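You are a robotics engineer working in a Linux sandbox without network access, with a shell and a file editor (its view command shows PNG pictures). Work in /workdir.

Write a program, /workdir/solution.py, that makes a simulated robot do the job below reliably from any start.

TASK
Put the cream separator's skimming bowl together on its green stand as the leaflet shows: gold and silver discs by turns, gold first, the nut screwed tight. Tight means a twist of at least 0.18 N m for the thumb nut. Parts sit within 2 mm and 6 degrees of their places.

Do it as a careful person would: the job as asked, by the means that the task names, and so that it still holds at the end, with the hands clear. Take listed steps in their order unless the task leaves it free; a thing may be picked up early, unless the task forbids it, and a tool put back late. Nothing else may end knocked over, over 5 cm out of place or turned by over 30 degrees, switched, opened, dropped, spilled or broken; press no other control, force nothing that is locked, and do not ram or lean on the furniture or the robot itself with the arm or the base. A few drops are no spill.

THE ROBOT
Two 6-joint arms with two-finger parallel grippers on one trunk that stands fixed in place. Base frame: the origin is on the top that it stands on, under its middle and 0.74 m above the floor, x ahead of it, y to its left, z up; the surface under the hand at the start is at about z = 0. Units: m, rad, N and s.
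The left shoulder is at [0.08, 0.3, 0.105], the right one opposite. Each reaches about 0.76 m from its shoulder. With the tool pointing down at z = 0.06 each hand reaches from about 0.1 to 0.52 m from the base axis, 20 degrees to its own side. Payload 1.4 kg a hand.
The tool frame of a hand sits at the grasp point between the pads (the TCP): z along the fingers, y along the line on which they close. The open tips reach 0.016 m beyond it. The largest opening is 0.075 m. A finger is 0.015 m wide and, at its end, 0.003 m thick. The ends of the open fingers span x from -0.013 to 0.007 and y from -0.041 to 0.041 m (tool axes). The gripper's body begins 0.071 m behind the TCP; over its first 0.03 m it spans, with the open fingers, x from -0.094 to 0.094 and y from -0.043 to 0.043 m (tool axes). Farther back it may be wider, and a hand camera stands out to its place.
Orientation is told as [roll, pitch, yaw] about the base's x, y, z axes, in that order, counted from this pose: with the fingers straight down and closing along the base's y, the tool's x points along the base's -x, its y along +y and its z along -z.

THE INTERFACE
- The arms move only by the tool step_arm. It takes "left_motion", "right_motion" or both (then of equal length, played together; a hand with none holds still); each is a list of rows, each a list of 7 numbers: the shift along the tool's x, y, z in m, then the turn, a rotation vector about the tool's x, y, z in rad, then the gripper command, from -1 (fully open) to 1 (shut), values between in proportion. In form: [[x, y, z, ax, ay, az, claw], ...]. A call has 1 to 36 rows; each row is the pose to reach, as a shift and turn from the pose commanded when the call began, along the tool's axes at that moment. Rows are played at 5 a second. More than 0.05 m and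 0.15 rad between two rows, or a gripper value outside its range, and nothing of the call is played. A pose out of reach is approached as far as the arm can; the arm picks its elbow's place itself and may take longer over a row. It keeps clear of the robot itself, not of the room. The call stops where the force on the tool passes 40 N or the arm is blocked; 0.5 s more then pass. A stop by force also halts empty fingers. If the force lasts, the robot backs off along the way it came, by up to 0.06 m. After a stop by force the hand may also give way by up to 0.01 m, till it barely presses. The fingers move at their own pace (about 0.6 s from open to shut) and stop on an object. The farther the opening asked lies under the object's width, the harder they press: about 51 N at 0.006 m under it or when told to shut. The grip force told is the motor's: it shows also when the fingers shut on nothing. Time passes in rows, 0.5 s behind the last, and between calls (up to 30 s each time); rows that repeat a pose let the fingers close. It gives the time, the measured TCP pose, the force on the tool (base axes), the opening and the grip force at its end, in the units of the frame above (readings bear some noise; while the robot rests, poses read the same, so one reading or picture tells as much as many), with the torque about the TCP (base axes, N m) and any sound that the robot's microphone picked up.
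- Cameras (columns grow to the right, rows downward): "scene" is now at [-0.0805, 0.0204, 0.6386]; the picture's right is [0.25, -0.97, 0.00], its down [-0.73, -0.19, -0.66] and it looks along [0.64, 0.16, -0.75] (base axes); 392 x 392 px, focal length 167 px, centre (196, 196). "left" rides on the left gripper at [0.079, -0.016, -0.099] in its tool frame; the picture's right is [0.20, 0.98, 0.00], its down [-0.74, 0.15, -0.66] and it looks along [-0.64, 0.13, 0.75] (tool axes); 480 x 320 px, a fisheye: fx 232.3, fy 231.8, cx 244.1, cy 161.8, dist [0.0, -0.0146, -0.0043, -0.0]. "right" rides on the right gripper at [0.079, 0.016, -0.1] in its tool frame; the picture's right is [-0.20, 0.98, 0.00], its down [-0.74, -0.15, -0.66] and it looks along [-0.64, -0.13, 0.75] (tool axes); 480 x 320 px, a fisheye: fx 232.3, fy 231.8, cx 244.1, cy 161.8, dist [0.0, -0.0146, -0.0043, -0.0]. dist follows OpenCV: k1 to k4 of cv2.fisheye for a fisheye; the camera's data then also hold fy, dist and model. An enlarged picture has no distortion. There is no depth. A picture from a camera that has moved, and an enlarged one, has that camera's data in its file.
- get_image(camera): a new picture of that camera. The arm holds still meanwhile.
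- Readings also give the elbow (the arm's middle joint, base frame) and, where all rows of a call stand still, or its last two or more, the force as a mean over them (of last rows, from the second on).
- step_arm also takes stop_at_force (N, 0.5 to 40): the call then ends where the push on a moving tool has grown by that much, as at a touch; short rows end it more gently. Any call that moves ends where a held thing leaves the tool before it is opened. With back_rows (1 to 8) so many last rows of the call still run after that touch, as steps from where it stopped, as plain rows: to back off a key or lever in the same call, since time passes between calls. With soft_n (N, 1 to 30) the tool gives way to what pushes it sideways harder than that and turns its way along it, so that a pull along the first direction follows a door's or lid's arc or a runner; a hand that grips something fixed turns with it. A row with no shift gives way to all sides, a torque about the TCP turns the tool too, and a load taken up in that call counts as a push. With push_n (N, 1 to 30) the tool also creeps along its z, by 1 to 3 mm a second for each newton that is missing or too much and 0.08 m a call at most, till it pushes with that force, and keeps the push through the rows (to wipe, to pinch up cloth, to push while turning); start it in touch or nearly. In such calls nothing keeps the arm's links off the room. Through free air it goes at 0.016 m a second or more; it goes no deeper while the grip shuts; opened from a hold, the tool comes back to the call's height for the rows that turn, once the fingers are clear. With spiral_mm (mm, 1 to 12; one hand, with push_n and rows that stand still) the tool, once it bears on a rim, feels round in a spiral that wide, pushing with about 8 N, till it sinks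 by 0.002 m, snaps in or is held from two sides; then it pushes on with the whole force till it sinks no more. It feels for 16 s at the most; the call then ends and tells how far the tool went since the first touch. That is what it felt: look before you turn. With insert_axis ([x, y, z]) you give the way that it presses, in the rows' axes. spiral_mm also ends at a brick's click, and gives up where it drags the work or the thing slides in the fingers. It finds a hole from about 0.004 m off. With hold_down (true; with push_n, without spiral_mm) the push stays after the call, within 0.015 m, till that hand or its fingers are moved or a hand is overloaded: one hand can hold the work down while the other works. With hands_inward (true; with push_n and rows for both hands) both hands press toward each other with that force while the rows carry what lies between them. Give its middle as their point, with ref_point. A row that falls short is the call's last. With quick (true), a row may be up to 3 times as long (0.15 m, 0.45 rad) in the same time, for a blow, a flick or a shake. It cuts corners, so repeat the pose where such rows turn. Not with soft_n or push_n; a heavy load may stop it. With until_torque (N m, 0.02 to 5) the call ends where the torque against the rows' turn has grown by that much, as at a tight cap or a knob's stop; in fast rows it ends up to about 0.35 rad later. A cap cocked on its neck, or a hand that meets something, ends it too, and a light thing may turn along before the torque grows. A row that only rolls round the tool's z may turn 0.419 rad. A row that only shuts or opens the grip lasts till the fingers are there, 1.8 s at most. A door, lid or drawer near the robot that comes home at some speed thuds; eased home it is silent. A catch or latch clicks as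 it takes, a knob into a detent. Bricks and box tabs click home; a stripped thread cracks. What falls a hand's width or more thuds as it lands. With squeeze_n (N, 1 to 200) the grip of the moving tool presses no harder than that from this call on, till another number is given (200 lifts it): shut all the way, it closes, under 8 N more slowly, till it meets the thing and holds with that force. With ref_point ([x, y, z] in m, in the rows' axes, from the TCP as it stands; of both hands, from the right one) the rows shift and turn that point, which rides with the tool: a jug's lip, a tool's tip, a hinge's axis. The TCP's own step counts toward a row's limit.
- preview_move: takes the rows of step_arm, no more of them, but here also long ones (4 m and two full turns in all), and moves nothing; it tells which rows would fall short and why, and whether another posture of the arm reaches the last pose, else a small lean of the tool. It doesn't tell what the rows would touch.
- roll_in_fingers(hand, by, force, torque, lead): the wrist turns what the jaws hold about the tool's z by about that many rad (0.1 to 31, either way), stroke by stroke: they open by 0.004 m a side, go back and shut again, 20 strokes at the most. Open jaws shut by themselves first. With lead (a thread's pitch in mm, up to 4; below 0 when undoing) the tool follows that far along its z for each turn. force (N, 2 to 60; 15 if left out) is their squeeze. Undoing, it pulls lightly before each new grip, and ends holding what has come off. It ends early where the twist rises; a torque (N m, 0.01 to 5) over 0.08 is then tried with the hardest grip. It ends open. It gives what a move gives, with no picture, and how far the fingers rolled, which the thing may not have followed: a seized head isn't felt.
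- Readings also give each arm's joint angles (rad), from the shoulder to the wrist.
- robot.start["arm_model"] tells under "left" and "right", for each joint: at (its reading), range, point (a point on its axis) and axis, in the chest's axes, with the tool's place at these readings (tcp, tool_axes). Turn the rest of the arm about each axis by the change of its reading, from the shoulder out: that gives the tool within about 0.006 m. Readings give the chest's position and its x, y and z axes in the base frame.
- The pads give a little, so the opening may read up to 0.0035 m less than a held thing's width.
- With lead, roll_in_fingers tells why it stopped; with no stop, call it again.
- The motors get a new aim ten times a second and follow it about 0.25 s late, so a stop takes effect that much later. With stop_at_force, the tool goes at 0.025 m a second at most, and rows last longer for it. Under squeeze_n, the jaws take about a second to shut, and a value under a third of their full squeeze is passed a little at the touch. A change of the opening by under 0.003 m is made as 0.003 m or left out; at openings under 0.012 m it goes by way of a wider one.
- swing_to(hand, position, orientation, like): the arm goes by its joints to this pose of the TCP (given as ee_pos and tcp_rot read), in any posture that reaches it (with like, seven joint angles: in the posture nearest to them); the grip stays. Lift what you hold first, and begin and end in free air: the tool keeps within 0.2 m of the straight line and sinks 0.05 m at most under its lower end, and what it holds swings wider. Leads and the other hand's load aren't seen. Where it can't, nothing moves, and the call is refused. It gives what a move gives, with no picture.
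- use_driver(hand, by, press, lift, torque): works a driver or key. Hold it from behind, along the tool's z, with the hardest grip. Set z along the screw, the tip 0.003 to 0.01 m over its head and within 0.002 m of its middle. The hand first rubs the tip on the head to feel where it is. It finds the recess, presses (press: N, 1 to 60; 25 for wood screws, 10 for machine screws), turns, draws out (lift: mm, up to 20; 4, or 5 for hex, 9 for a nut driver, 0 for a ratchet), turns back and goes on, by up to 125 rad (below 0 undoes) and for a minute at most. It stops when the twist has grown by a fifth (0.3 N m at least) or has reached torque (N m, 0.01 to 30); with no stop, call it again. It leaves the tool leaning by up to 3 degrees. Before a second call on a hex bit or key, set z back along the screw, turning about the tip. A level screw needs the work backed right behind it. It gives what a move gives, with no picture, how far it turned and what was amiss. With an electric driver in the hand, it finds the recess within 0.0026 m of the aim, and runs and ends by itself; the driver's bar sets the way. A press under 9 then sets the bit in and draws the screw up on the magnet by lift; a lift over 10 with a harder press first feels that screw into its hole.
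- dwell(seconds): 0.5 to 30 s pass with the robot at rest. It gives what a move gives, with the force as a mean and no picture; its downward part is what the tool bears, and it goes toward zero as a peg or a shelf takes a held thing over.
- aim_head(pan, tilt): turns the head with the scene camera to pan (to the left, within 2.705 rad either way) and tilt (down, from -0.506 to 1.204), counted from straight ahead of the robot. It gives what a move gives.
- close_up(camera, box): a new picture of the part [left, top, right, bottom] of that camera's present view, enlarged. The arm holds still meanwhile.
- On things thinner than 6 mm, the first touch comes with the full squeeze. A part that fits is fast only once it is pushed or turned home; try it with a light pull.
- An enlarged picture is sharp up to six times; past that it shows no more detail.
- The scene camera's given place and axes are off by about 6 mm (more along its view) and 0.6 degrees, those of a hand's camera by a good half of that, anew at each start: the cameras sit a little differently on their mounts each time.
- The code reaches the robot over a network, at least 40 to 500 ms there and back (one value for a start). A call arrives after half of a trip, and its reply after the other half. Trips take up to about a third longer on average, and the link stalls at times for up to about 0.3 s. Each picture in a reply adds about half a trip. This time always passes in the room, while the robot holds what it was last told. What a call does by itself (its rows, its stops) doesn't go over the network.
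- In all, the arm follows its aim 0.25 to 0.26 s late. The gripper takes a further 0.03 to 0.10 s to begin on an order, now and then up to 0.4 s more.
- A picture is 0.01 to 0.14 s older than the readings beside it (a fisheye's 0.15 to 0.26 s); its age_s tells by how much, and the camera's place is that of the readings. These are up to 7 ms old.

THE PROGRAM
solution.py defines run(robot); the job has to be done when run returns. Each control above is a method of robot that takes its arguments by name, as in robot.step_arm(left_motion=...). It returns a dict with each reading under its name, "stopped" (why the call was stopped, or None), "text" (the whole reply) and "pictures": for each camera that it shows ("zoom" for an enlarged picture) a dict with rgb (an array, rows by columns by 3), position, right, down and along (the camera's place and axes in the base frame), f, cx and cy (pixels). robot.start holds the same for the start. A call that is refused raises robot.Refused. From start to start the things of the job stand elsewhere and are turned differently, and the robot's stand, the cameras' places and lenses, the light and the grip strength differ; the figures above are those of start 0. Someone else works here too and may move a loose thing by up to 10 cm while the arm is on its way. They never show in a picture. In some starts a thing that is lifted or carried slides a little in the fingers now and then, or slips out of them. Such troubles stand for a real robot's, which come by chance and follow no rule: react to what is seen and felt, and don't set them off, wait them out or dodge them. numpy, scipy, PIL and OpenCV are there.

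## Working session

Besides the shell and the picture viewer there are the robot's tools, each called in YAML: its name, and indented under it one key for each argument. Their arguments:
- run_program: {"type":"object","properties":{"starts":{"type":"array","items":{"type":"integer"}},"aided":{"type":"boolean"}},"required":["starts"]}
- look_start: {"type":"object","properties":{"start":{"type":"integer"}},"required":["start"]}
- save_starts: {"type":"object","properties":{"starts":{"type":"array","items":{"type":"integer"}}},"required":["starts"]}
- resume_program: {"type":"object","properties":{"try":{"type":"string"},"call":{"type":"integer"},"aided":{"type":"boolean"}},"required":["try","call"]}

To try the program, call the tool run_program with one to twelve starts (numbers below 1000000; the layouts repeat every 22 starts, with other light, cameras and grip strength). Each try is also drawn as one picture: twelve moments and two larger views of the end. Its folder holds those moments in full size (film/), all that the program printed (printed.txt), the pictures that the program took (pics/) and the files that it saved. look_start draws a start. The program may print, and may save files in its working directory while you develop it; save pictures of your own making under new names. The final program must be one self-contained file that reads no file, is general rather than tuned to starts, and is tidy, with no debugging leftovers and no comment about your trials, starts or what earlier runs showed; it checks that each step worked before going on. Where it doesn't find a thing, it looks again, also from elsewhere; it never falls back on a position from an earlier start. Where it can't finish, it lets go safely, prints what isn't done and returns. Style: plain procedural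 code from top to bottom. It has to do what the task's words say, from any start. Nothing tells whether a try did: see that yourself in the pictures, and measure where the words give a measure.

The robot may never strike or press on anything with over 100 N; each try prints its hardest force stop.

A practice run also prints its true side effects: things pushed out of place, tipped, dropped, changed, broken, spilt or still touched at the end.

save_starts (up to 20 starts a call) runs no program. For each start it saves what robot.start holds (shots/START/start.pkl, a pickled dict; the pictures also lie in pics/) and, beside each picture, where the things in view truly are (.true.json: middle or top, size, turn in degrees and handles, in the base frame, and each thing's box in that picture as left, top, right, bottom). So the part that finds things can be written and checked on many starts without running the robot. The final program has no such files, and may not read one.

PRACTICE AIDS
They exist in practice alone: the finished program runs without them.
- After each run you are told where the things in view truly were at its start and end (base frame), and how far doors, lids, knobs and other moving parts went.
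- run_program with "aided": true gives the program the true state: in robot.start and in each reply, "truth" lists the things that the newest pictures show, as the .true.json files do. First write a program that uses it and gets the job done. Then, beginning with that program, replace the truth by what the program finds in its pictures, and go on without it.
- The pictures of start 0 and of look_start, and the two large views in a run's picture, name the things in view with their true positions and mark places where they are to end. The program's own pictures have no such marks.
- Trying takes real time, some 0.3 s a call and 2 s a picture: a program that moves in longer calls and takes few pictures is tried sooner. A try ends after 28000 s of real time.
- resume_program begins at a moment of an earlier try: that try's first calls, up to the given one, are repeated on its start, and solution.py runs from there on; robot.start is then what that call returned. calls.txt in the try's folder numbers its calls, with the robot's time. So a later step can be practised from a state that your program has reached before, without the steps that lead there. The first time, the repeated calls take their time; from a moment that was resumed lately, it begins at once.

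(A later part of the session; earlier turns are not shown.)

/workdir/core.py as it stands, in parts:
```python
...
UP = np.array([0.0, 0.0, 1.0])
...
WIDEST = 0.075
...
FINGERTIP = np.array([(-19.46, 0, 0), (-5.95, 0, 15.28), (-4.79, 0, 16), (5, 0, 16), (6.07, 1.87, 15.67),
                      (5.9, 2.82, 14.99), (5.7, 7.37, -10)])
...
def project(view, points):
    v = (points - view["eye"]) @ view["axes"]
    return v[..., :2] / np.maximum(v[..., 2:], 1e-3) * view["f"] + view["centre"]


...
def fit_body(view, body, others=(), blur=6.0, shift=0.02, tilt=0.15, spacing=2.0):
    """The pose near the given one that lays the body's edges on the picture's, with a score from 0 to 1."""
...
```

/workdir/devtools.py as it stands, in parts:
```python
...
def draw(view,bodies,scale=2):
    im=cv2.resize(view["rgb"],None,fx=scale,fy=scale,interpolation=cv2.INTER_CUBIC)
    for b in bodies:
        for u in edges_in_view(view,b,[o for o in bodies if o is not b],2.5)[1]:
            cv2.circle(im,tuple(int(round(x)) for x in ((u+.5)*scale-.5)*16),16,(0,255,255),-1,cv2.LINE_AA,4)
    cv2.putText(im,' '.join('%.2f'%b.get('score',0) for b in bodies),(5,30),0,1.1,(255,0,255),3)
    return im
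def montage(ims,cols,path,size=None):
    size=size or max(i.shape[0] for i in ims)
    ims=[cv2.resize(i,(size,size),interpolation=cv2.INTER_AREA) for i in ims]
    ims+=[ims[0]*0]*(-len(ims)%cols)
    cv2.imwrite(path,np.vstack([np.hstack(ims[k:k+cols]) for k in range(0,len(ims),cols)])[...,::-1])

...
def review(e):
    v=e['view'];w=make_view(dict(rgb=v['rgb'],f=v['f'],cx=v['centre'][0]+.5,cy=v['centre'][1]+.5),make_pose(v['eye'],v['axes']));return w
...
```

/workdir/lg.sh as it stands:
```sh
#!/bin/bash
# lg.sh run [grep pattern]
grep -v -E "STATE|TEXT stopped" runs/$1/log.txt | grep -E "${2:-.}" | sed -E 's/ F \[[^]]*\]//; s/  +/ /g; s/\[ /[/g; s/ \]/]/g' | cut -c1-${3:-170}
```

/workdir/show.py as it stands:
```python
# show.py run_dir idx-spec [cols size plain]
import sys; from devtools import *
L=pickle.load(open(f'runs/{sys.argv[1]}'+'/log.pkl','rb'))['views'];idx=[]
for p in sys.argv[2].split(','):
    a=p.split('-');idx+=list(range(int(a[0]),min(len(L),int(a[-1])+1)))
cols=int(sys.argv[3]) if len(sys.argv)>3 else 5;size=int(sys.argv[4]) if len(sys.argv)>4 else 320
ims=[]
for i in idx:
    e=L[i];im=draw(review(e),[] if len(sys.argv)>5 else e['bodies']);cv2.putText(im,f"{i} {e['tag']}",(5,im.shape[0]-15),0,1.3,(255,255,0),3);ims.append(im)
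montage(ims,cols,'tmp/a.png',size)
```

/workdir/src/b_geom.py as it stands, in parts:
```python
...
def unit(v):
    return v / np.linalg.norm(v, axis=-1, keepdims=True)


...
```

```bash
cd /workdir; ./lg.sh 019_start30 "PART|on stand|TROUBLE|STOP|wiggle|cpu|parts" 150; echo; ./lg.sh 019_start34 "on stand|TROUBLE|tighten|STOP|wiggle|cpu|stroke" 150
```

```text
[21 27.9] v7 parts
[21 27.9] PART L w75.0 g0 lag [0.5 0.1 1.1] kind ring None foot [291.9 -201.3 17.] tilt 0.0 grip [-75.2 45. 0.5 -29.6] merit 3.3
[23 45.8] TROUBLE L w20.4 g0 lag [0.4 -3. -0.8] text the ring is not where it was
[33 59.0] v9 parts
[33 59.0] PART R w75.0 g0 lag [0.1 -0.6 0.5] kind ring None foot [292. -201.2 17.] tilt 0.0 grip [13.1 45. 0.5 -29.6] merit 3.3
[54 105.2] v17 on stand R ring 0.68 stand 0.80 foot [0.9 0.4 -0.6] tilt [0.5 0.2] metal None
[54 105.2] PART R w15.1 g0 lag [-0.4 -1.4 1.1] kind distributor None foot [387. -200.3 8.] tilt 0.0 grip [17. 30. 18. 0.] merit 2.0
[68 133.6] v21 on stand R distributor 0.81 stand 0.75 foot [0.6 -0.2 0.4] tilt [-0.3 -0.3] metal None
[68 133.6] PART L w32.4 g0 lag [1.9 -0.3 0.8] kind disc gold foot [455.6 215.9 18.] tilt 0.0 grip [-12. 25. -5. 0.] merit 2.1
[86 173.5] v27 on stand L disc 0.73 stand 0.79 foot [0.7 -0.1 -0.] tilt [-0.5 0.2] metal gold
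[86 173.5] PART L w63.6 g0 lag [-1.2 -0.4 1.5] kind disc silver foot [366.1 208. 18.] tilt 0.0 grip [-16.7 20. -5. 0.] merit 2.1
[103 206.2] v33 on stand L disc 0.81 stand 0.71 foot [0.8 -0.1 0.3] tilt [-0.2 0.1] metal silver
[103 206.2] PART L w64.0 g0 lag [-1.1 -0.7 0.6] kind disc gold foot [357.3 297.3 18.] tilt 0.0 grip [-0.5 20. -5. 0.] merit 2.1
[118 236.3] v38 on stand L disc 0.73 stand 0.73 foot [0.2 0. -0.3] tilt [-0.2 -0.] metal gold
[118 236.3] PART L w63.8 g0 lag [-0.7 0.4 0.6] kind disc silver foot [380.6 -110.6 18.] tilt 0.0 grip [-52. 20. -5. 0.] merit 2.1
[125 252.9] STOPPED stopped in row 3 (left hand): the held thing left the tool; the commanded pose is now the measured one
[125 252.9] TROUBLE L w22.6 g0 lag [0. 0. 0.] text stopped in row 3 (left hand): the held thing left the tool; the commanded pose is now the measured 
[135 264.5] v41 parts divider 0.85 disc 0.78 nut 0.78 disc 0.78 disc 0.76 disc 0.75 disc 0.73 hood 0.71 stand 0.00
[135 264.5] PART L w34.7 g0 lag [1.8 0.5 0.1] kind disc silver foot [447.9 305.8 18.] tilt 0.0 grip [10.9 20. -5. 0.] merit 2.1
[150 302.0] v46 on stand L disc 0.79 stand 0.78 foot [0.7 0.3 0.5] tilt [-0.3 0.] metal silver
[150 302.0] PART L w63.4 g0 lag [-0.3 0.4 1.2] kind disc gold foot [225.9 -83.9 4.3] tilt 9.2 grip [-16.6 20. -3. 0.] merit 1.8
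[165 330.2] v51 on stand L disc 0.71 stand 0.76 foot [0.2 -0.3 -0.1] tilt [-0.2 0.2] metal gold
[165 330.2] PART L w64.0 g0 lag [-1. 0.1 0.5] kind disc silver foot [276.4 199.7 18.] tilt 0.0 grip [-4.9 20. -5. 0.] merit 2.1
[180 359.3] v56 on stand L disc 0.74 stand 0.80 foot [0. -0.1 0.5] tilt [-0.2 0.1] metal silver
[180 359.3] PART R w30.7 g0 lag [0.3 -0.9 0.8] kind disc gold foot [224.9 308.6 7.3] tilt 15.6 grip [104.8 50. 0. 0.] merit -0.6
[197 401.3] v61 on stand R disc 0.70 stand 0.64 foot [0.7 0.3 -0.4] tilt [0.1 0.1] metal gold
[197 401.3] PART R w64.3 g0 lag [0.3 -3.2 -1.2] kind disc silver foot [381.7 -111.3 18.] tilt 0.0 grip [30.4 25. -5. 0.] merit 2.0
[212 428.6] v66 on stand R disc 0.71 stand 0.77 foot [-0.1 -0.2 0.3] tilt [0.1 0.2] metal silver
[212 428.6] PART R w63.9 g0 lag [1.1 -2.6 -3.6] kind divider None foot [470.8 -109.7 18.] tilt 0.0 grip [-45.1 30. 16. 0.] merit 1.4
[227 459.3] v71 on stand R divider 0.79 stand 0.70 foot [-0.7 -0. -0.2] tilt [0.3 0.2] metal None
[227 459.3] PART R w36.6 g0 lag [1.3 -2.7 -4.] kind hood None foot [479.1 -307.7 8.] tilt 0.0 grip [-1. 30. 14. 0.] merit 2.0
[244 491.2] v77 on stand R hood 0.78 stand 0.83 foot [-0. 0.2 0.] tilt [-0.1 -0.] metal None
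[244 491.2] PART R w72.6 g0 lag [2.1 -3. -0.9] kind nut None foot [352.2 -281.5 8.] tilt 0.0 grip [3.6 40. 3. 0.] merit 4.2
[259 521.4] v83 on stand R nut 0.83 stand 0.72 foot [0.1 -0.1 0.2] tilt [-0.1 -0.7] metal None
[267 547.6] v84 on stand R nut 0.86 stand 0.73 foot [-0.3 -0.6 -0.] tilt [-0.1 -0.4] metal None
[278 584.9] v85 on stand R nut 0.86 stand 0.73 foot [-0.3 -0.6 0.] tilt [-0.1 -0.4] metal None
[288 624.6] STOPPED stopped in row 12 (right hand): the torque grew by the amount asked; the commanded pose is now the measured one
[289 624.6] v86 on stand R nut 0.88 stand 0.70 foot [-0.1 -0.5 -0.] tilt [-0.1 -0.4] metal None
[296 646.0] v87 on stand R nut 0.81 stand 0.74 foot [-0.1 -0.4 -0.1] tilt [0.3 -0.3] metal None
[312 668.9] v88 on stand R nut 0.75 stand 0.68 foot [0.4 -0.3 -0.3] tilt [0. -0.2] metal None
[313 675.5] cpu 46.3

[38 68.3] v13 on stand L ring 0.68 stand 0.77 foot [0.6 -1.3 -0.7] tilt [0.2 -0.3] metal None
[54 100.7] wiggled L w19.8 g24 lag [1.7 -0.8 2.2] err [0.9 -1.5 1.8]
[57 104.0] v19 on stand L distributor 0.78 stand 0.68 foot [-0.5 0.1 0.5] tilt [-0.6 0.5] metal None
[74 134.5] v25 on stand L disc 0.72 stand 0.77 foot [-0.4 0.7 0.4] tilt [-0. 0.] metal gold
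[89 163.3] v30 on stand L disc 0.77 stand 0.72 foot [-0.3 -0.3 0.5] tilt [-0. -0.1] metal silver
[104 191.6] v35 on stand L disc 0.69 stand 0.73 foot [0.2 -0.2 -0.1] tilt [0.5 0.2] metal gold
[119 218.7] v40 on stand L disc 0.74 stand 0.74 foot [-0.9 0.1 0.4] tilt [0.1 -0.2] metal silver
[136 255.0] v46 on stand L disc 0.67 stand 0.71 foot [0.4 -0.6 -0.1] tilt [0.1 -0.1] metal gold
[153 284.9] v52 on stand L disc 0.73 stand 0.70 foot [0.1 0.3 0.4] tilt [-0.1 -0.1] metal silver
[168 311.8] v57 on stand L disc 0.61 stand 0.68 foot [-0.3 0.6 -0.] tilt [0.7 -0.6] metal gold
[183 340.6] v62 on stand L disc 0.72 stand 0.63 foot [0.2 0.6 -0.] tilt [0.2 -0.5] metal silver
[201 376.0] v68 on stand R divider 0.76 stand 0.62 foot [0.4 0.5 0.] tilt [-0.4 -0.4] metal None
[216 403.6] v73 on stand R hood 0.80 stand 0.88 foot [0.7 0.3 0.1] tilt [-0.1 -0.1] metal None
[229 427.8] v78 on stand R nut 0.84 stand 0.77 foot [-0.1 0.1 -0.1] tilt [-0.5 -0.5] metal None
[232 438.0] stroke R w28.8 g14 lag [2.2 3.5 -0.] height 117.4 yaw -20.4 nut ([0.117, 0.132], 83.0, 0.02, 0.07)
[234 445.2] stroke R w29.1 g19 lag [2.9 3. 0.7] height 116.7 yaw -20.5 nut ([0.117, 0.131], -43.0, 0.02, 0.1)
[236 452.3] stroke R w29.5 g19 lag [2.8 3.1 0.5] height 116.1 yaw -20.6 nut ([0.116, 0.13], -172.0, 0.05, 0.08)
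[237 452.3] v79 on stand R nut 0.86 stand 0.74 foot [-0.3 -0.6 -0.2] tilt [-0.7 -0.2] metal None
[239 459.5] stroke R w28.8 g12 lag [3. 2.9 -0.2] height 115.3 yaw -20.5 nut ([0.116, 0.13], 57.0, 0.07, 0.07)
[241 466.4] stroke R w28.8 g13 lag [3.2 3.2 0.7] height 114.7 yaw -20.2 nut ([0.115, 0.129], -67.0, 0.03, 0.1)
[243 473.3] stroke R w29.5 g19 lag [2.7 3. 1.3] height 114.0 yaw -20.5 nut ([0.114, 0.128], 166.0, 0.03, 0.05)
[245 479.6] stroke R w29.1 g19 lag [2.5 3.4 -0.1] height 113.4 yaw -20.6 nut ([0.114, 0.128], 37.0, 0.02, 0.08)
[247 486.0] stroke R w28.8 g13 lag [3. 3. -0.6] height 112.8 yaw -20.5 nut ([0.113, 0.127], -93.0, 0.03, 0.09)
[248 486.0] v80 on stand R nut 0.84 stand 0.75 foot [-0.3 -0.6 0.1] tilt [-0.8 -0.1] metal None
[250 493.2] stroke R w28.8 g14 lag [3.6 2.9 1.1] height 112.2 yaw -20.5 nut ([0.113, 0.127], 142.0, 0.01, 0.06)
[252 500.6] stroke R w29.5 g20 lag [3.2 3.2 0.6] height 111.6 yaw -20.5 nut ([0.112, 0.126], 15.0, 0.04, 0.1)
[254 507.0] stroke R w29.5 g20 lag [4. 2.7 1.6] height 110.9 yaw -20.5 nut ([0.111, 0.125], -114.0, 0.05, 0.1)
[256 513.9] stroke R w28.8 g15 lag [3.6 2.5 3.9] height 110.3 yaw -20.4 nut ([0.111, 0.125], 115.0, 0.04, 0.08)
[258 520.9] stroke R w29.1 g18 lag [3.2 2.9 1.1] height 109.7 yaw -20.6 nut ([0.11, 0.124], -11.0, 0.05, 0.05)
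[259 520.9] v81 on stand R nut 0.80 stand 0.76 foot [-0.3 -0.6 0.1] tilt [-0.7 0.1] metal None
[261 528.4] stroke R w29.5 g18 lag [4.4 2.6 1.1] height 109.2 yaw -20.5 nut ([0.109, 0.123], -139.0, 0.07, 0.07)
[263 534.9] stroke R w29.5 g19 lag [3.6 2.8 2.2] height 108.5 yaw -20.6 nut ([0.109, 0.123], 91.0, 0.05, 0.09)
[265 541.3] stroke R w28.8 g12 lag [2.9 2.9 0.9] height 108.0 yaw -20.7 nut ([0.108, 0.122], -37.0, 0.07, 0.08)
[266 541.3] v82 on stand R nut 0.82 stand 0.76 foot [-0.3 -0.5 -0.1] tilt [-0.8 -0.1] metal None
[269 547.7] tighten R w28.5 g50 lag [1.2 -1.6 -0.7] aim 59.6 yaw 59.8 nut ([0.108, 0.122], -40.0, 0.05, 0.1)
[270 549.1] tighten R w28.5 g50 lag [0.7 -1.2 -0.8] aim 55.2 yaw 55.8 nut ([0.108, 0.122], -44.0, 0.02, 0.09)
[271 550.5] tighten R w28.5 g50 lag [0.2 -1. -0.7] aim 50.7 yaw 51.0 nut ([0.108, 0.122], -49.0, 0.01, 0.06)
[272 551.8] tighten R w28.5 g50 lag [-0.2 -0.8 -0.7] aim 46.1 yaw 46.6 nut ([0.108, 0.122], -54.0, 0.05, 0.12)
[273 553.2] tighten R w28.5 g50 lag [-0.1 -0.4 -0.6] aim 41.9 yaw 42.3 nut ([0.108, 0.122], -58.0, -0.02, 0.09)
[274 554.5] tighten R w28.5 g49 lag [-0.1 -0.2 -0.3] aim 37.4 yaw 37.7 nut ([0.108, 0.122], -63.0, 0.01, 0.11)
[275 555.8] tighten R w28.5 g50 lag [-0.2 -0. -0.4] aim 33.2 yaw 33.6 nut ([0.108, 0.122], -67.0, 0.0, 0.1)
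[276 557.1] tighten R w28.5 g49 lag [-0.2 0.3 -0.2] aim 28.8 yaw 29.3 nut ([0.108, 0.122], -72.0, 0.02, 0.11)
[277 558.4] tighten R w28.5 g50 lag [-0.4 0.7 -0.2] aim 24.5 yaw 24.9 nut ([0.108, 0.122], -76.0, 0.04, 0.18)
[278 559.7] tighten R w28.5 g49 lag [-0.4 0.8 -0.2] aim 20.8 yaw 21.0 nut ([0.108, 0.122], -80.0, 0.05, 0.18)
[279 561.0] tighten R w28.5 g50 lag [-0.6 1. -0.4] aim 17.2 yaw 17.4 nut ([0.108, 0.122], -84.0, 0.04, 0.24)
[281 567.5] stroke R w29.5 g17 lag [1.6 3.7 0.5] height 108.0 yaw -20.2 nut ([0.108, 0.122], -107.0, 0.02, 0.15)
[282 567.5] v83 on stand R nut 0.78 stand 0.75 foot [-0.2 -0.5 -0.3] tilt [-0.7 -0.1] metal None
[285 573.9] tighten R w28.2 g48 lag [0.9 -1.2 -0.5] aim 59.6 yaw 60.6 nut ([0.108, 0.122], -107.0, 0.01, 0.24)
[286 575.1] tighten R w28.2 g48 lag [1.1 -1.7 -0.8] aim 56.5 yaw 58.2 nut ([0.108, 0.122], -108.0, 0.01, 0.42)
[287 576.5] tighten R w28.2 g48 lag [0.7 -1.6 -0.7] aim 55.2 yaw 57.3 nut ([0.108, 0.122], -108.0, 0.07, 0.45)
[288 577.8] tighten R w28.2 g48 lag [-0.1 -0.6 -0.7] aim 54.2 yaw 56.3 nut ([0.108, 0.122], -109.0, 0.01, 0.45)
[289 579.1] tighten R w28.2 g48 lag [0.5 -1.5 -0.5] aim 53.1 yaw 55.3 nut ([0.108, 0.122], -110.0, 0.02, 0.43)
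[290 580.4] tighten R w28.2 g48 lag [0.7 -1.6 -0.3] aim 51.9 yaw 54.0 nut ([0.108, 0.122], -111.0, 0.02, 0.45)
[291 581.7] tighten R w28.2 g48 lag [0.6 -1.5 -0.5] aim 50.8 yaw 52.8 nut ([0.108, 0.122], -112.0, 0.04, 0.48)
[292 583.1] tighten R w28.2 g48 lag [0.6 -1.4 -0.3] aim 50.1 yaw 52.3 nut ([0.108, 0.122], -113.0, 0.07, 0.45)
[293 584.4] tighten R w28.2 g48 lag [0.5 -1.5 -0.4] aim 49.0 yaw 51.3 nut ([0.108, 0.122], -113.0, 0.05, 0.48)
[294 585.8] tighten R w28.2 g49 lag [0.4 -1.2 -0.4] aim 48.2 yaw 50.4 nut ([0.108, 0.122], -114.0, 0.05, 0.51)
[295 587.0] tighten R w28.2 g48 lag [0.3 -1.3 -0.2] aim 47.7 yaw 49.7 nut ([0.108, 0.122], -115.0, 0.02, 0.52)
[298 590.0] v84 on stand R nut 0.76 stand 0.78 foot [-0.1 0.1 -0.7] tilt [0.1 0.1] metal None
[299 596.4] cpu 33.4
```

View /workdir/runs/019_start30/film.png

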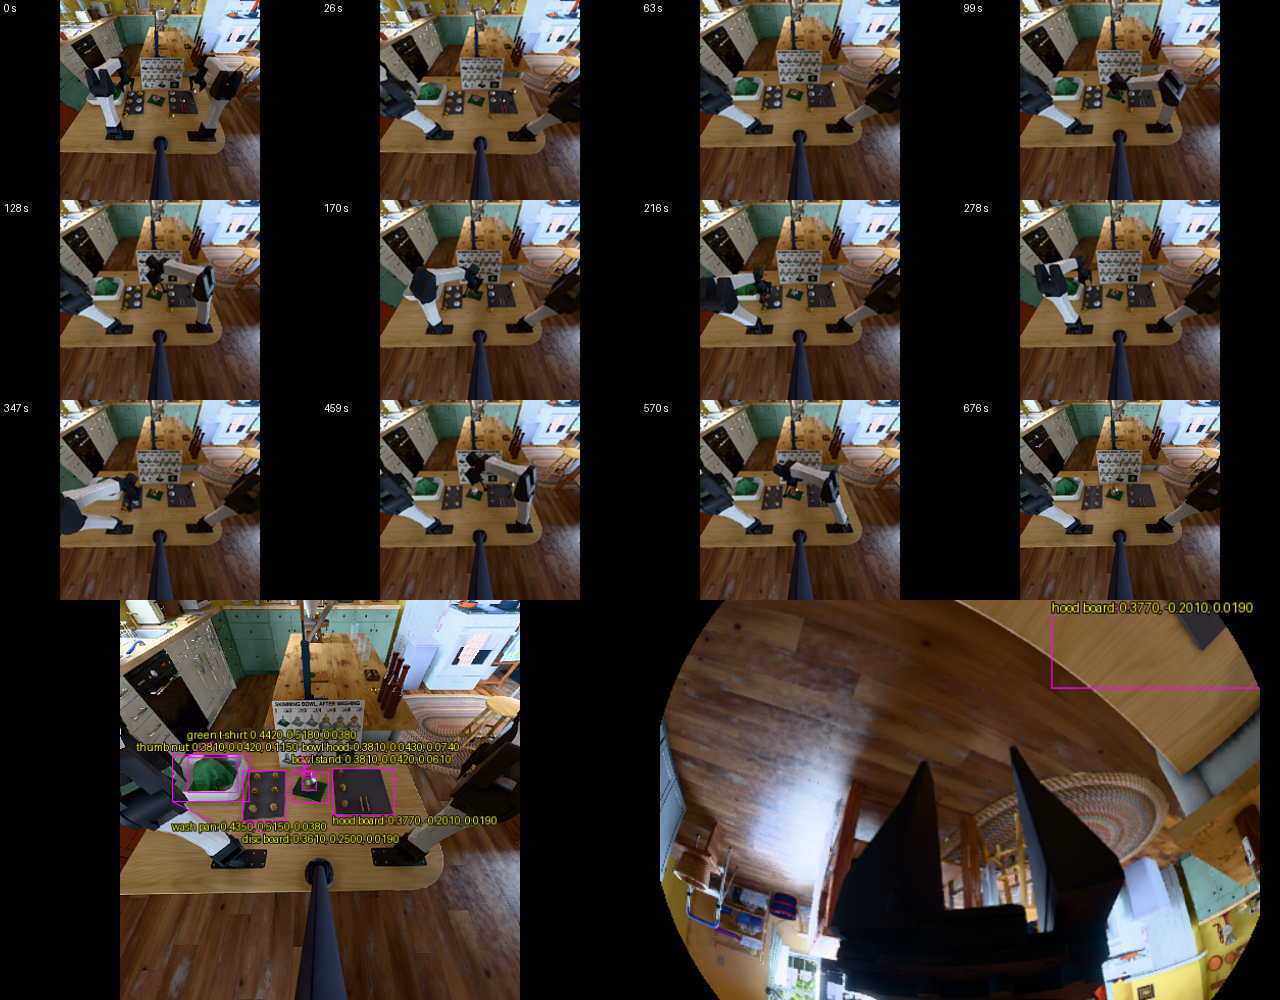

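```bash
cd /workdir; ./lg.sh 019_start30 "." 190 | sed -n '1,24p'; echo ...; ./lg.sh 019_start30 "^\[(11[89]|12[0-9]) " 190;  echo ...; ./lg.sh 019_start30 "tighten|stroke" 150 | tail -26; python show.py 019_start30 8,10,11,39,40,57,58,59 4 400
```

```text
[1 0.0] v0 tips L score 61.7 shift [-1.6 3.1 -2.1]
[3 3.7] v1 tips L score 66.0 shift [0.3 -0.5 -5.2]
[5 7.0] v2 tips L score 54.4 shift [-2. 3.4 -2.2]
[7 10.4] v3 tips L score 56.0 shift [-2. 3.4 -2.2]
[9 13.8] v4 tips L score 52.9 shift [-1.7 3.2 -2.1]
[11 18.6] v5 tips R score 87.3 shift [4.3 3.2 1.4]
[13 22.3] v6 tips R score 83.5 shift [4.3 3.2 1.4]
[21 27.9] v7 parts
[21 27.9] PART L w75.0 g0 lag [0.5 0.1 1.1] kind ring None foot [291.9 -201.3 17.] tilt 0.0 grip [-75.2 45. 0.5 -29.6] merit 3.3
[23 45.8] v8 sight L ring 0.44 d [-9.6 -17.1 17.2] ax [-2.5 -7.]
[23 45.8] TROUBLE L w20.4 g0 lag [0.4 -3. -0.8] text the ring is not where it was
[33 59.0] v9 parts
[33 59.0] PART R w75.0 g0 lag [0.1 -0.6 0.5] kind ring None foot [292. -201.2 17.] tilt 0.0 grip [13.1 45. 0.5 -29.6] merit 3.3
[35 73.2] v10 sight R ring 0.80 d [1.5 -3.4 3.2] ax [-1.7 1.4]
[37 76.6] v11 sight R ring 0.74 d [-0.7 0.3 0.6] ax [-0.3 0.2]
[37 76.6] miss R w19.6 g0 lag [1.8 0.7 1.1] miss [-0.4 0.5]
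[38 78.9] down R w19.6 g0 lag [2. 0.3 1.1] err [0.2 0.3 -0.1 -2.1 1.5 -4.7]
[39 80.9] shut R w3.2 g16 lag [1.4 0.3 0.7]
[42 86.8] v12 both R ring 0.66 stand 0.80 d [-0.6 4. 3.] ax [-0.6 -0.7]
[42 86.8] line up R w3.2 g16 lag [1.9 1.4 1.1] miss [1.7 -2.1 139.4] tilt [-0.2 0.6] foot [5.8 -29.4 16.7]
[44 91.1] v13 both R ring 0.66 stand 0.79 d [-0.7 1.1 -0.] ax [-0.1 -0.4]
[44 91.1] line up R w3.2 g15 lag [1. 0.8 -0.1] miss [1.2 -0.4 54.4] tilt [0. -0.] foot [6.1 -29.2 16.3]
[46 93.8] v14 both R ring 0.68 stand 0.79 d [-0.1 0.1 -0.3] ax [0.1 -0.3]
[46 93.8] line up R w3.2 g15 lag [0.3 0.7 -0.7] miss [1.3 0.7 54.3] tilt [-0. -0.1] foot [6. -29.3 16.6]
...
[118 236.3] v38 on stand L disc 0.73 stand 0.73 foot [0.2 0. -0.3] tilt [-0.2 -0.] metal gold
[118 236.3] PART L w63.8 g0 lag [-0.7 0.4 0.6] kind disc silver foot [380.6 -110.6 18.] tilt 0.0 grip [-52. 20. -5. 0.] merit 2.1
[120 242.5] v39 sight L disc 0.86 d [-11. -2.6 0.3] ax [-0.4 0.7]
[122 245.8] v40 sight L disc 0.79 d [-0.8 0.7 0.3] ax [-0.3 0.7]
[122 245.8] miss L w63.8 g0 lag [1.2 -2.5 2.5] miss [-0.6 0.4]
[123 248.1] down L w63.8 g0 lag [1.4 -2.6 2.9] err [0.6 -0.1 0.8 2.7 0. 2.1]
[124 250.2] shut L w51.9 g16 lag [0.2 -0. -0.9]
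[125 252.9] STOPPED stopped in row 3 (left hand): the held thing left the tool; the commanded pose is now the measured one
[125 252.9] TROUBLE L w22.6 g0 lag [0. 0. 0.] text stopped in row 3 (left hand): the held thing left the tool; the commanded pose is now the measured one
...
[264 540.5] stroke R w29.5 g21 lag [5.2 2.8 -1.1] height 116.7 yaw -17.7 nut ([0.117, 0.131], -17.0, 0.01, 0.05)
[266 547.6] stroke R w28.8 g15 lag [4.9 2.7 0.] height 116.0 yaw -17.9 nut ([0.116, 0.13], -152.0, 0.01, 0.07)
[269 555.7] stroke R w29.5 g21 lag [5.1 2.8 -1.7] height 115.4 yaw -17.8 nut ([0.115, 0.13], 74.0, 0.04, 0.07)
[271 562.7] stroke R w28.6 g15 lag [4.8 3. -3.3] height 114.7 yaw -17.6 nut ([0.115, 0.129], -60.0, -0.03, 0.09)
[273 570.5] stroke R w29.1 g20 lag [4.4 3. -2.9] height 114.1 yaw -17.4 nut ([0.114, 0.128], 168.0, 0.02, 0.08)
[275 577.5] stroke R w29.0 g20 lag [5.5 2.2 -0.3] height 113.4 yaw -17.7 nut ([0.114, 0.128], 33.0, 0.01, 0.04)
[277 584.9] stroke R w29.0 g16 lag [4. 3.2 -3.5] height 112.7 yaw -17.5 nut ([0.113, 0.127], -99.0, 0.04, 0.07)
[280 594.1] stroke R w29.3 g18 lag [4.1 3.6 -3.4] height 112.1 yaw -18.9 nut ([0.112, 0.126], 125.0, 0.06, -0.08)
[282 601.0] stroke R w29.0 g15 lag [4.4 2.4 -1.4] height 111.5 yaw -18.2 nut ([0.112, 0.126], -6.0, 0.04, 0.02)
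[284 608.4] stroke R w29.3 g20 lag [4.1 3.2 -3.] height 110.8 yaw -17.3 nut ([0.111, 0.125], -140.0, 0.03, 0.05)
[286 616.9] stroke R w28.8 g13 lag [3.8 3.7 -2.] height 110.1 yaw -19.2 nut ([0.11, 0.124], 85.0, 0.0, -0.1)
[288 624.6] stroke R w29.7 g21 lag [0. 0. -0.] height 109.5 yaw -7.8 nut ([0.11, 0.124], -39.0, -0.01, -0.08)
[291 632.4] stroke R w29.3 g19 lag [5.9 2.8 -0.7] height 108.8 yaw -15.9 nut ([0.109, 0.123], -175.0, -0.01, 0.09)
[293 639.2] stroke R w28.8 g16 lag [5.8 3.3 -1.1] height 108.2 yaw -16.0 nut ([0.108, 0.122], 59.0, -0.01, 0.12)
[295 646.0] stroke R w28.8 g16 lag [3.5 3.7 -1.8] height 108.0 yaw -15.1 nut ([0.108, 0.122], -58.0, 0.02, 0.3)
[299 652.1] tighten R w28.5 g53 lag [2.7 -2.8 -0.6] aim 65.0 yaw 68.0 nut ([0.108, 0.122], -61.0, 0.01, 0.32)
[300 653.5] tighten R w28.5 g53 lag [2.5 -2.8 -0.6] aim 62.7 yaw 66.2 nut ([0.108, 0.122], -63.0, 0.05, 0.37)
[301 654.9] tighten R w28.5 g53 lag [2.5 -2.7 -0.6] aim 60.9 yaw 64.2 nut ([0.108, 0.122], -65.0, -0.04, 0.39)
[302 656.2] tighten R w28.5 g53 lag [2.2 -2.7 -0.6] aim 59.3 yaw 62.6 nut ([0.108, 0.122], -67.0, 0.03, 0.42)
[303 657.6] tighten R w28.5 g53 lag [2.3 -2.9 -0.5] aim 57.9 yaw 61.2 nut ([0.108, 0.122], -68.0, 0.01, 0.45)
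[304 659.0] tighten R w28.5 g53 lag [2.2 -3. -0.6] aim 56.9 yaw 60.2 nut ([0.108, 0.122], -69.0, 0.04, 0.49)
[305 660.3] tighten R w28.5 g53 lag [2.1 -2.8 -0.6] aim 56.2 yaw 59.7 nut ([0.108, 0.122], -69.0, -0.01, 0.45)
[306 661.7] tighten R w28.5 g54 lag [1.8 -2.7 -0.6] aim 55.2 yaw 59.2 nut ([0.108, 0.122], -70.0, 0.02, 0.43)
[307 663.0] tighten R w28.5 g53 lag [2. -2.8 -0.6] aim 53.9 yaw 57.4 nut ([0.108, 0.122], -72.0, -0.02, 0.51)
[308 664.4] tighten R w28.5 g53 lag [1.6 -2.5 -0.5] aim 53.4 yaw 56.9 nut ([0.108, 0.122], -72.0, 0.01, 0.4)
[309 665.8] tighten R w28.5 g53 lag [2. -2.5 -0.6] aim 51.8 yaw 55.3 nut ([0.108, 0.122], -74.0, -0.02, 0.51)
```

View /workdir/tmp/a.png

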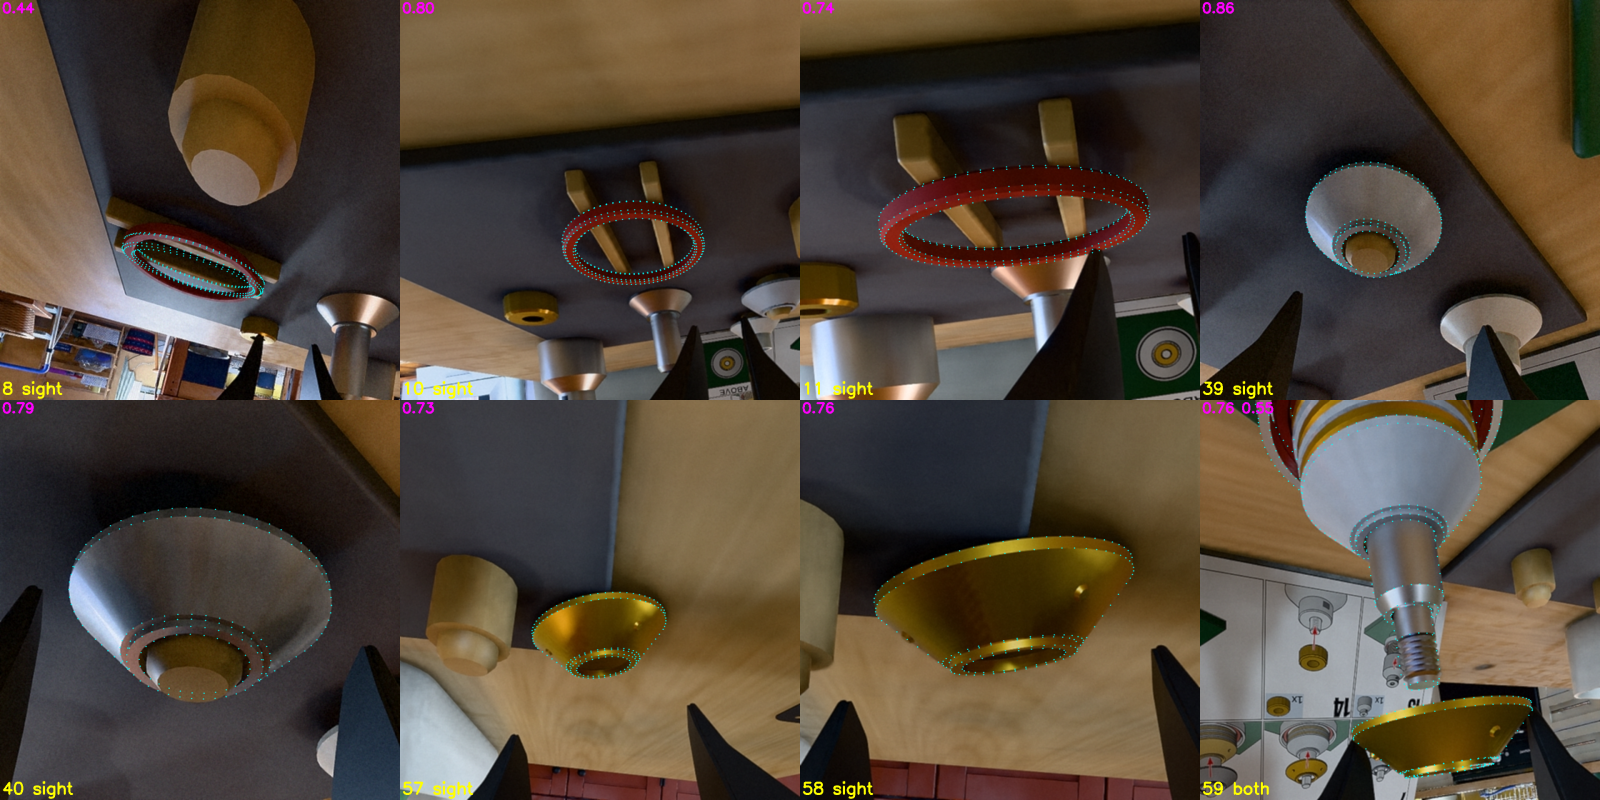

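```bash
cd /workdir; cat > tmp/r1.py <<'E'
import sys; sys.path.insert(0,'/workdir')
from devtools import *
L=pickle.load(open('runs/019_start30/log.pkl','rb'))['views']
e=L[8];v=review(e);g=e['guess'];print(g['foot'],v['eye'],v['f'])
rng=np.random.default_rng(0);fits=[]
for k in range(300):
    b=dict(g,foot=g['foot']+rng.normal(0,.012,3),axis=unit(UP+np.r_[rng.normal(0,.08,2),0]))
    fits.append(fit_body(v,b,(),8.))
fits.sort(key=lambda f:-f['score'])
for f in fits[:5]: print(round(f['score'],2),np.round((f['foot']-g['foot'])*1e3,1),np.degrees(f['axis'][:2]).round(1))
ims=[draw(v,[fits[0]]),draw(v,[g]),draw(v,[])]+[draw(review(L[i]),[]) for i in range(7)]
montage(ims,5,'tmp/a.png',380)
E
python tmp/r1.py
```

```text
[ 0.29194374 -0.20128023  0.017     ] [ 0.27281225 -0.07137452  0.08955915] 360.8
0.39 [-3.6 -8.6 21. ] [3.1 0.4]
0.38 [-8.1 -1.7 19.3] [ 4.5 -2.4]
0.38 [ -8.3 -15.   18.4] [-7.5  1.3]
0.37 [-14.4  -9.7  18.2] [-2.  -4.9]
0.37 [ -6.  -24.5  12.2] [ 5. -4.]
```

View /workdir/tmp/a.png

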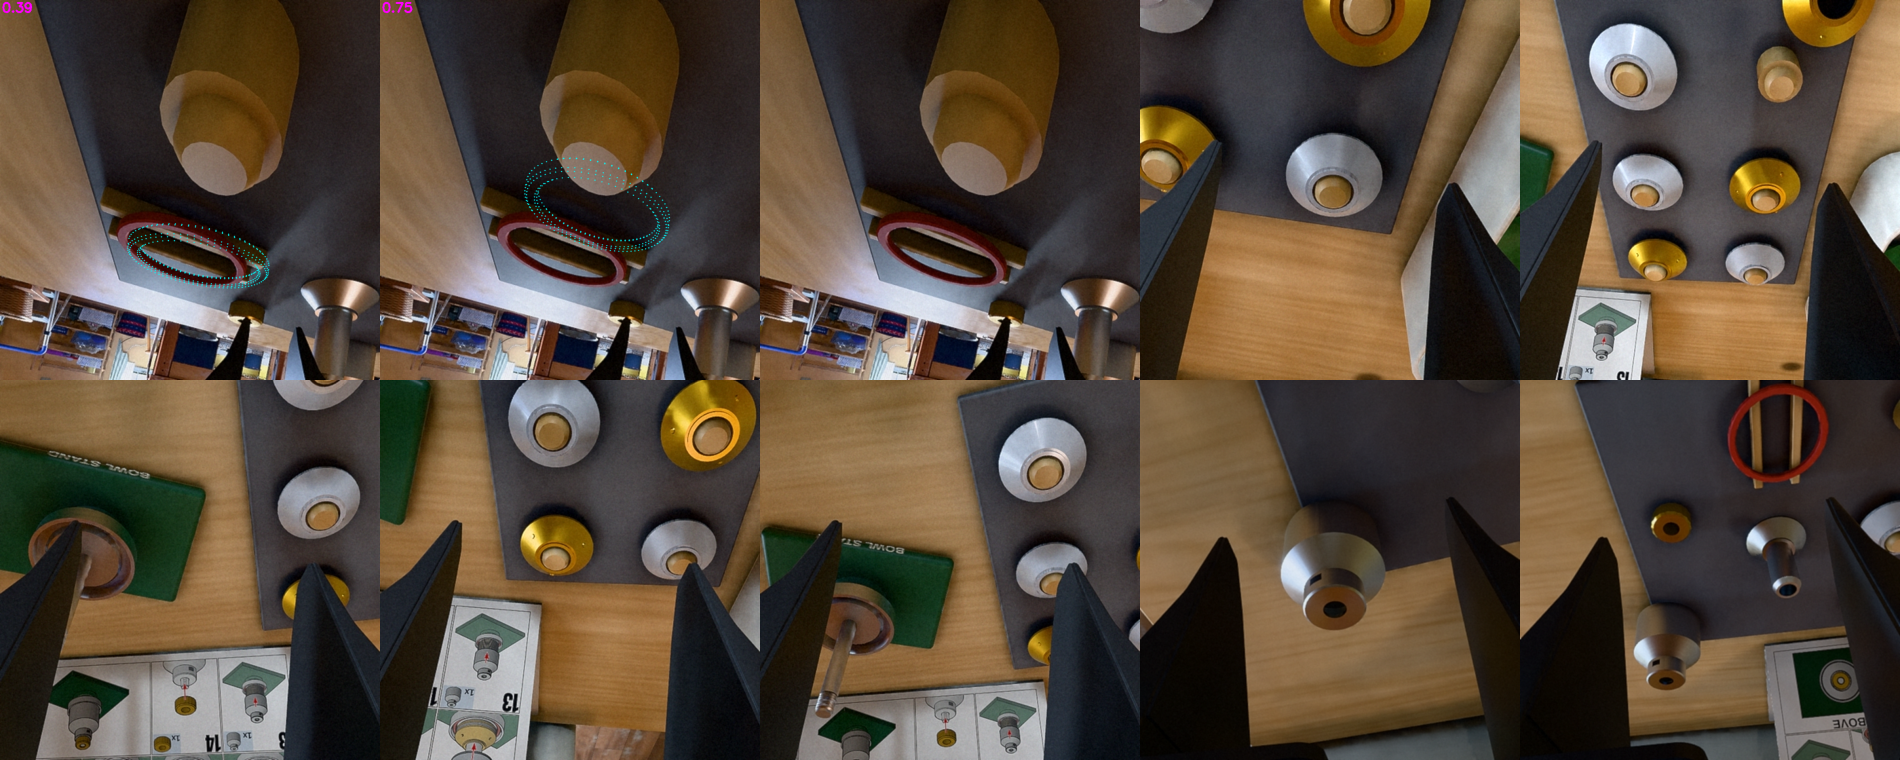

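```bash
cd /workdir; cat > tmp/r1.py <<'E'
import sys; sys.path.insert(0,'/workdir')
from devtools import *
L=pickle.load(open('runs/019_start30/log.pkl','rb'))['views']
e=L[8];v=review(e);g=e['guess'];print(g['foot'],v['eye'],v['f'],[ (o['name'],o['centre']) for o in e['truth'] if 'ring' in o['name']])
rng=np.random.default_rng(0);fits=[]
for k in range(1500):
    b=dict(g,foot=g['foot']+[5e-3,-.025,.005]+rng.normal(0,.014,3),axis=unit(UP+np.r_[rng.normal(0,.06,2),0]))
    fits.append(fit_body(v,b,(),8.))
fits.sort(key=lambda f:-f['score'])
for f in fits[:5]: print(round(f['score'],2),np.round((f['foot']-g['foot'])*1e3,1),np.degrees(f['axis'][:2]).round(1))
ims=[draw(v,[fits[0]])]
def tips(i,shift):
    v=review(L[i]);im=cv2.resize(v['rgb'],None,fx=2,fy=2,interpolation=cv2.INTER_CUBIC);im=(255*(im/255.)**.6).astype(np.uint8)
    for side in(-1,1):
        tip=FINGERTIP*[1e-3,side*1e-3,1e-3]+[0,side*WIDEST/2,0]
        for a,b in zip(tip,tip[1:]):
            for s in np.linspace(0,1,12):
                u=project(v,a+(b-a)*s+np.array(shift)*1e-3);cv2.circle(im,tuple(int(round(x)) for x in ((u+.5)*2-.5)*16),16,(0,255,255),-1,cv2.LINE_AA,4)
    return im
ims+=[tips(3,[-2,3.4,-2.2]),tips(1,[.3,-.5,-5.2]),tips(5,[4.3,3.2,1.4])]
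montage(ims,2,'tmp/a.png',800)
E
python tmp/r1.py; grep tips runs/017_start*/log.txt runs/019_start34/log.txt
```

```text
[ 0.29194374 -0.20128023  0.017     ] [ 0.27281225 -0.07137452  0.08955915] 360.8 [('rubber ring', [0.287, -0.205, 0.02])]
0.64 [-10.5 -23.5  15.1] [-4.2  3.8]
0.51 [ -7.9 -38.1  12.4] [-2.4 -0.1]
0.51 [ -7.9 -37.5  12.6] [-2.1 -0.4]
0.5 [-12.  -38.9  11.6] [-6.1  0.4]
0.5 [ -8.5 -48.8   4.6] [-4.5 -2.9]
runs/017_start1/log.txt:[1 0.0] v0 tips L score 89.4 shift [ 3.9  5.5 -0.9]
runs/017_start1/log.txt:[3 3.0] v1 tips L score 96.3 shift [ 3.9  5.5 -0.8]
runs/017_start1/log.txt:[5 6.6] v2 tips R score 97.3 shift [-2.6 -1.6 -1.8]
runs/017_start1/log.txt:[7 9.7] v3 tips R score 94.6 shift [-2.6 -1.6 -1.7]
runs/017_start15/log.txt:[1 0.0] v0 tips L score 94.3 shift [0.  4.1 1.1]
runs/017_start15/log.txt:[3 3.1] v1 tips L score 96.2 shift [0.  4.1 1.1]
runs/017_start15/log.txt:[5 7.0] v2 tips R score 97.4 shift [-0.2 -2.1 -2. ]
runs/017_start15/log.txt:[7 10.2] v3 tips R score 97.4 shift [-0.3 -2.1 -2. ]
runs/019_start34/log.txt:[1 0.0] v0 tips L score 96.3 shift [ 1.  -0.5  1.6]
runs/019_start34/log.txt:[3 3.3] v1 tips L score 97.4 shift [ 1.  -0.6  1.6]
runs/019_start34/log.txt:[5 7.5] v2 tips R score 87.6 shift [2.1 2.8 1.3]
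runs/019_start34/log.txt:[7 11.2] v3 tips R score 94.3 shift [2.1 2.8 1.3]
```

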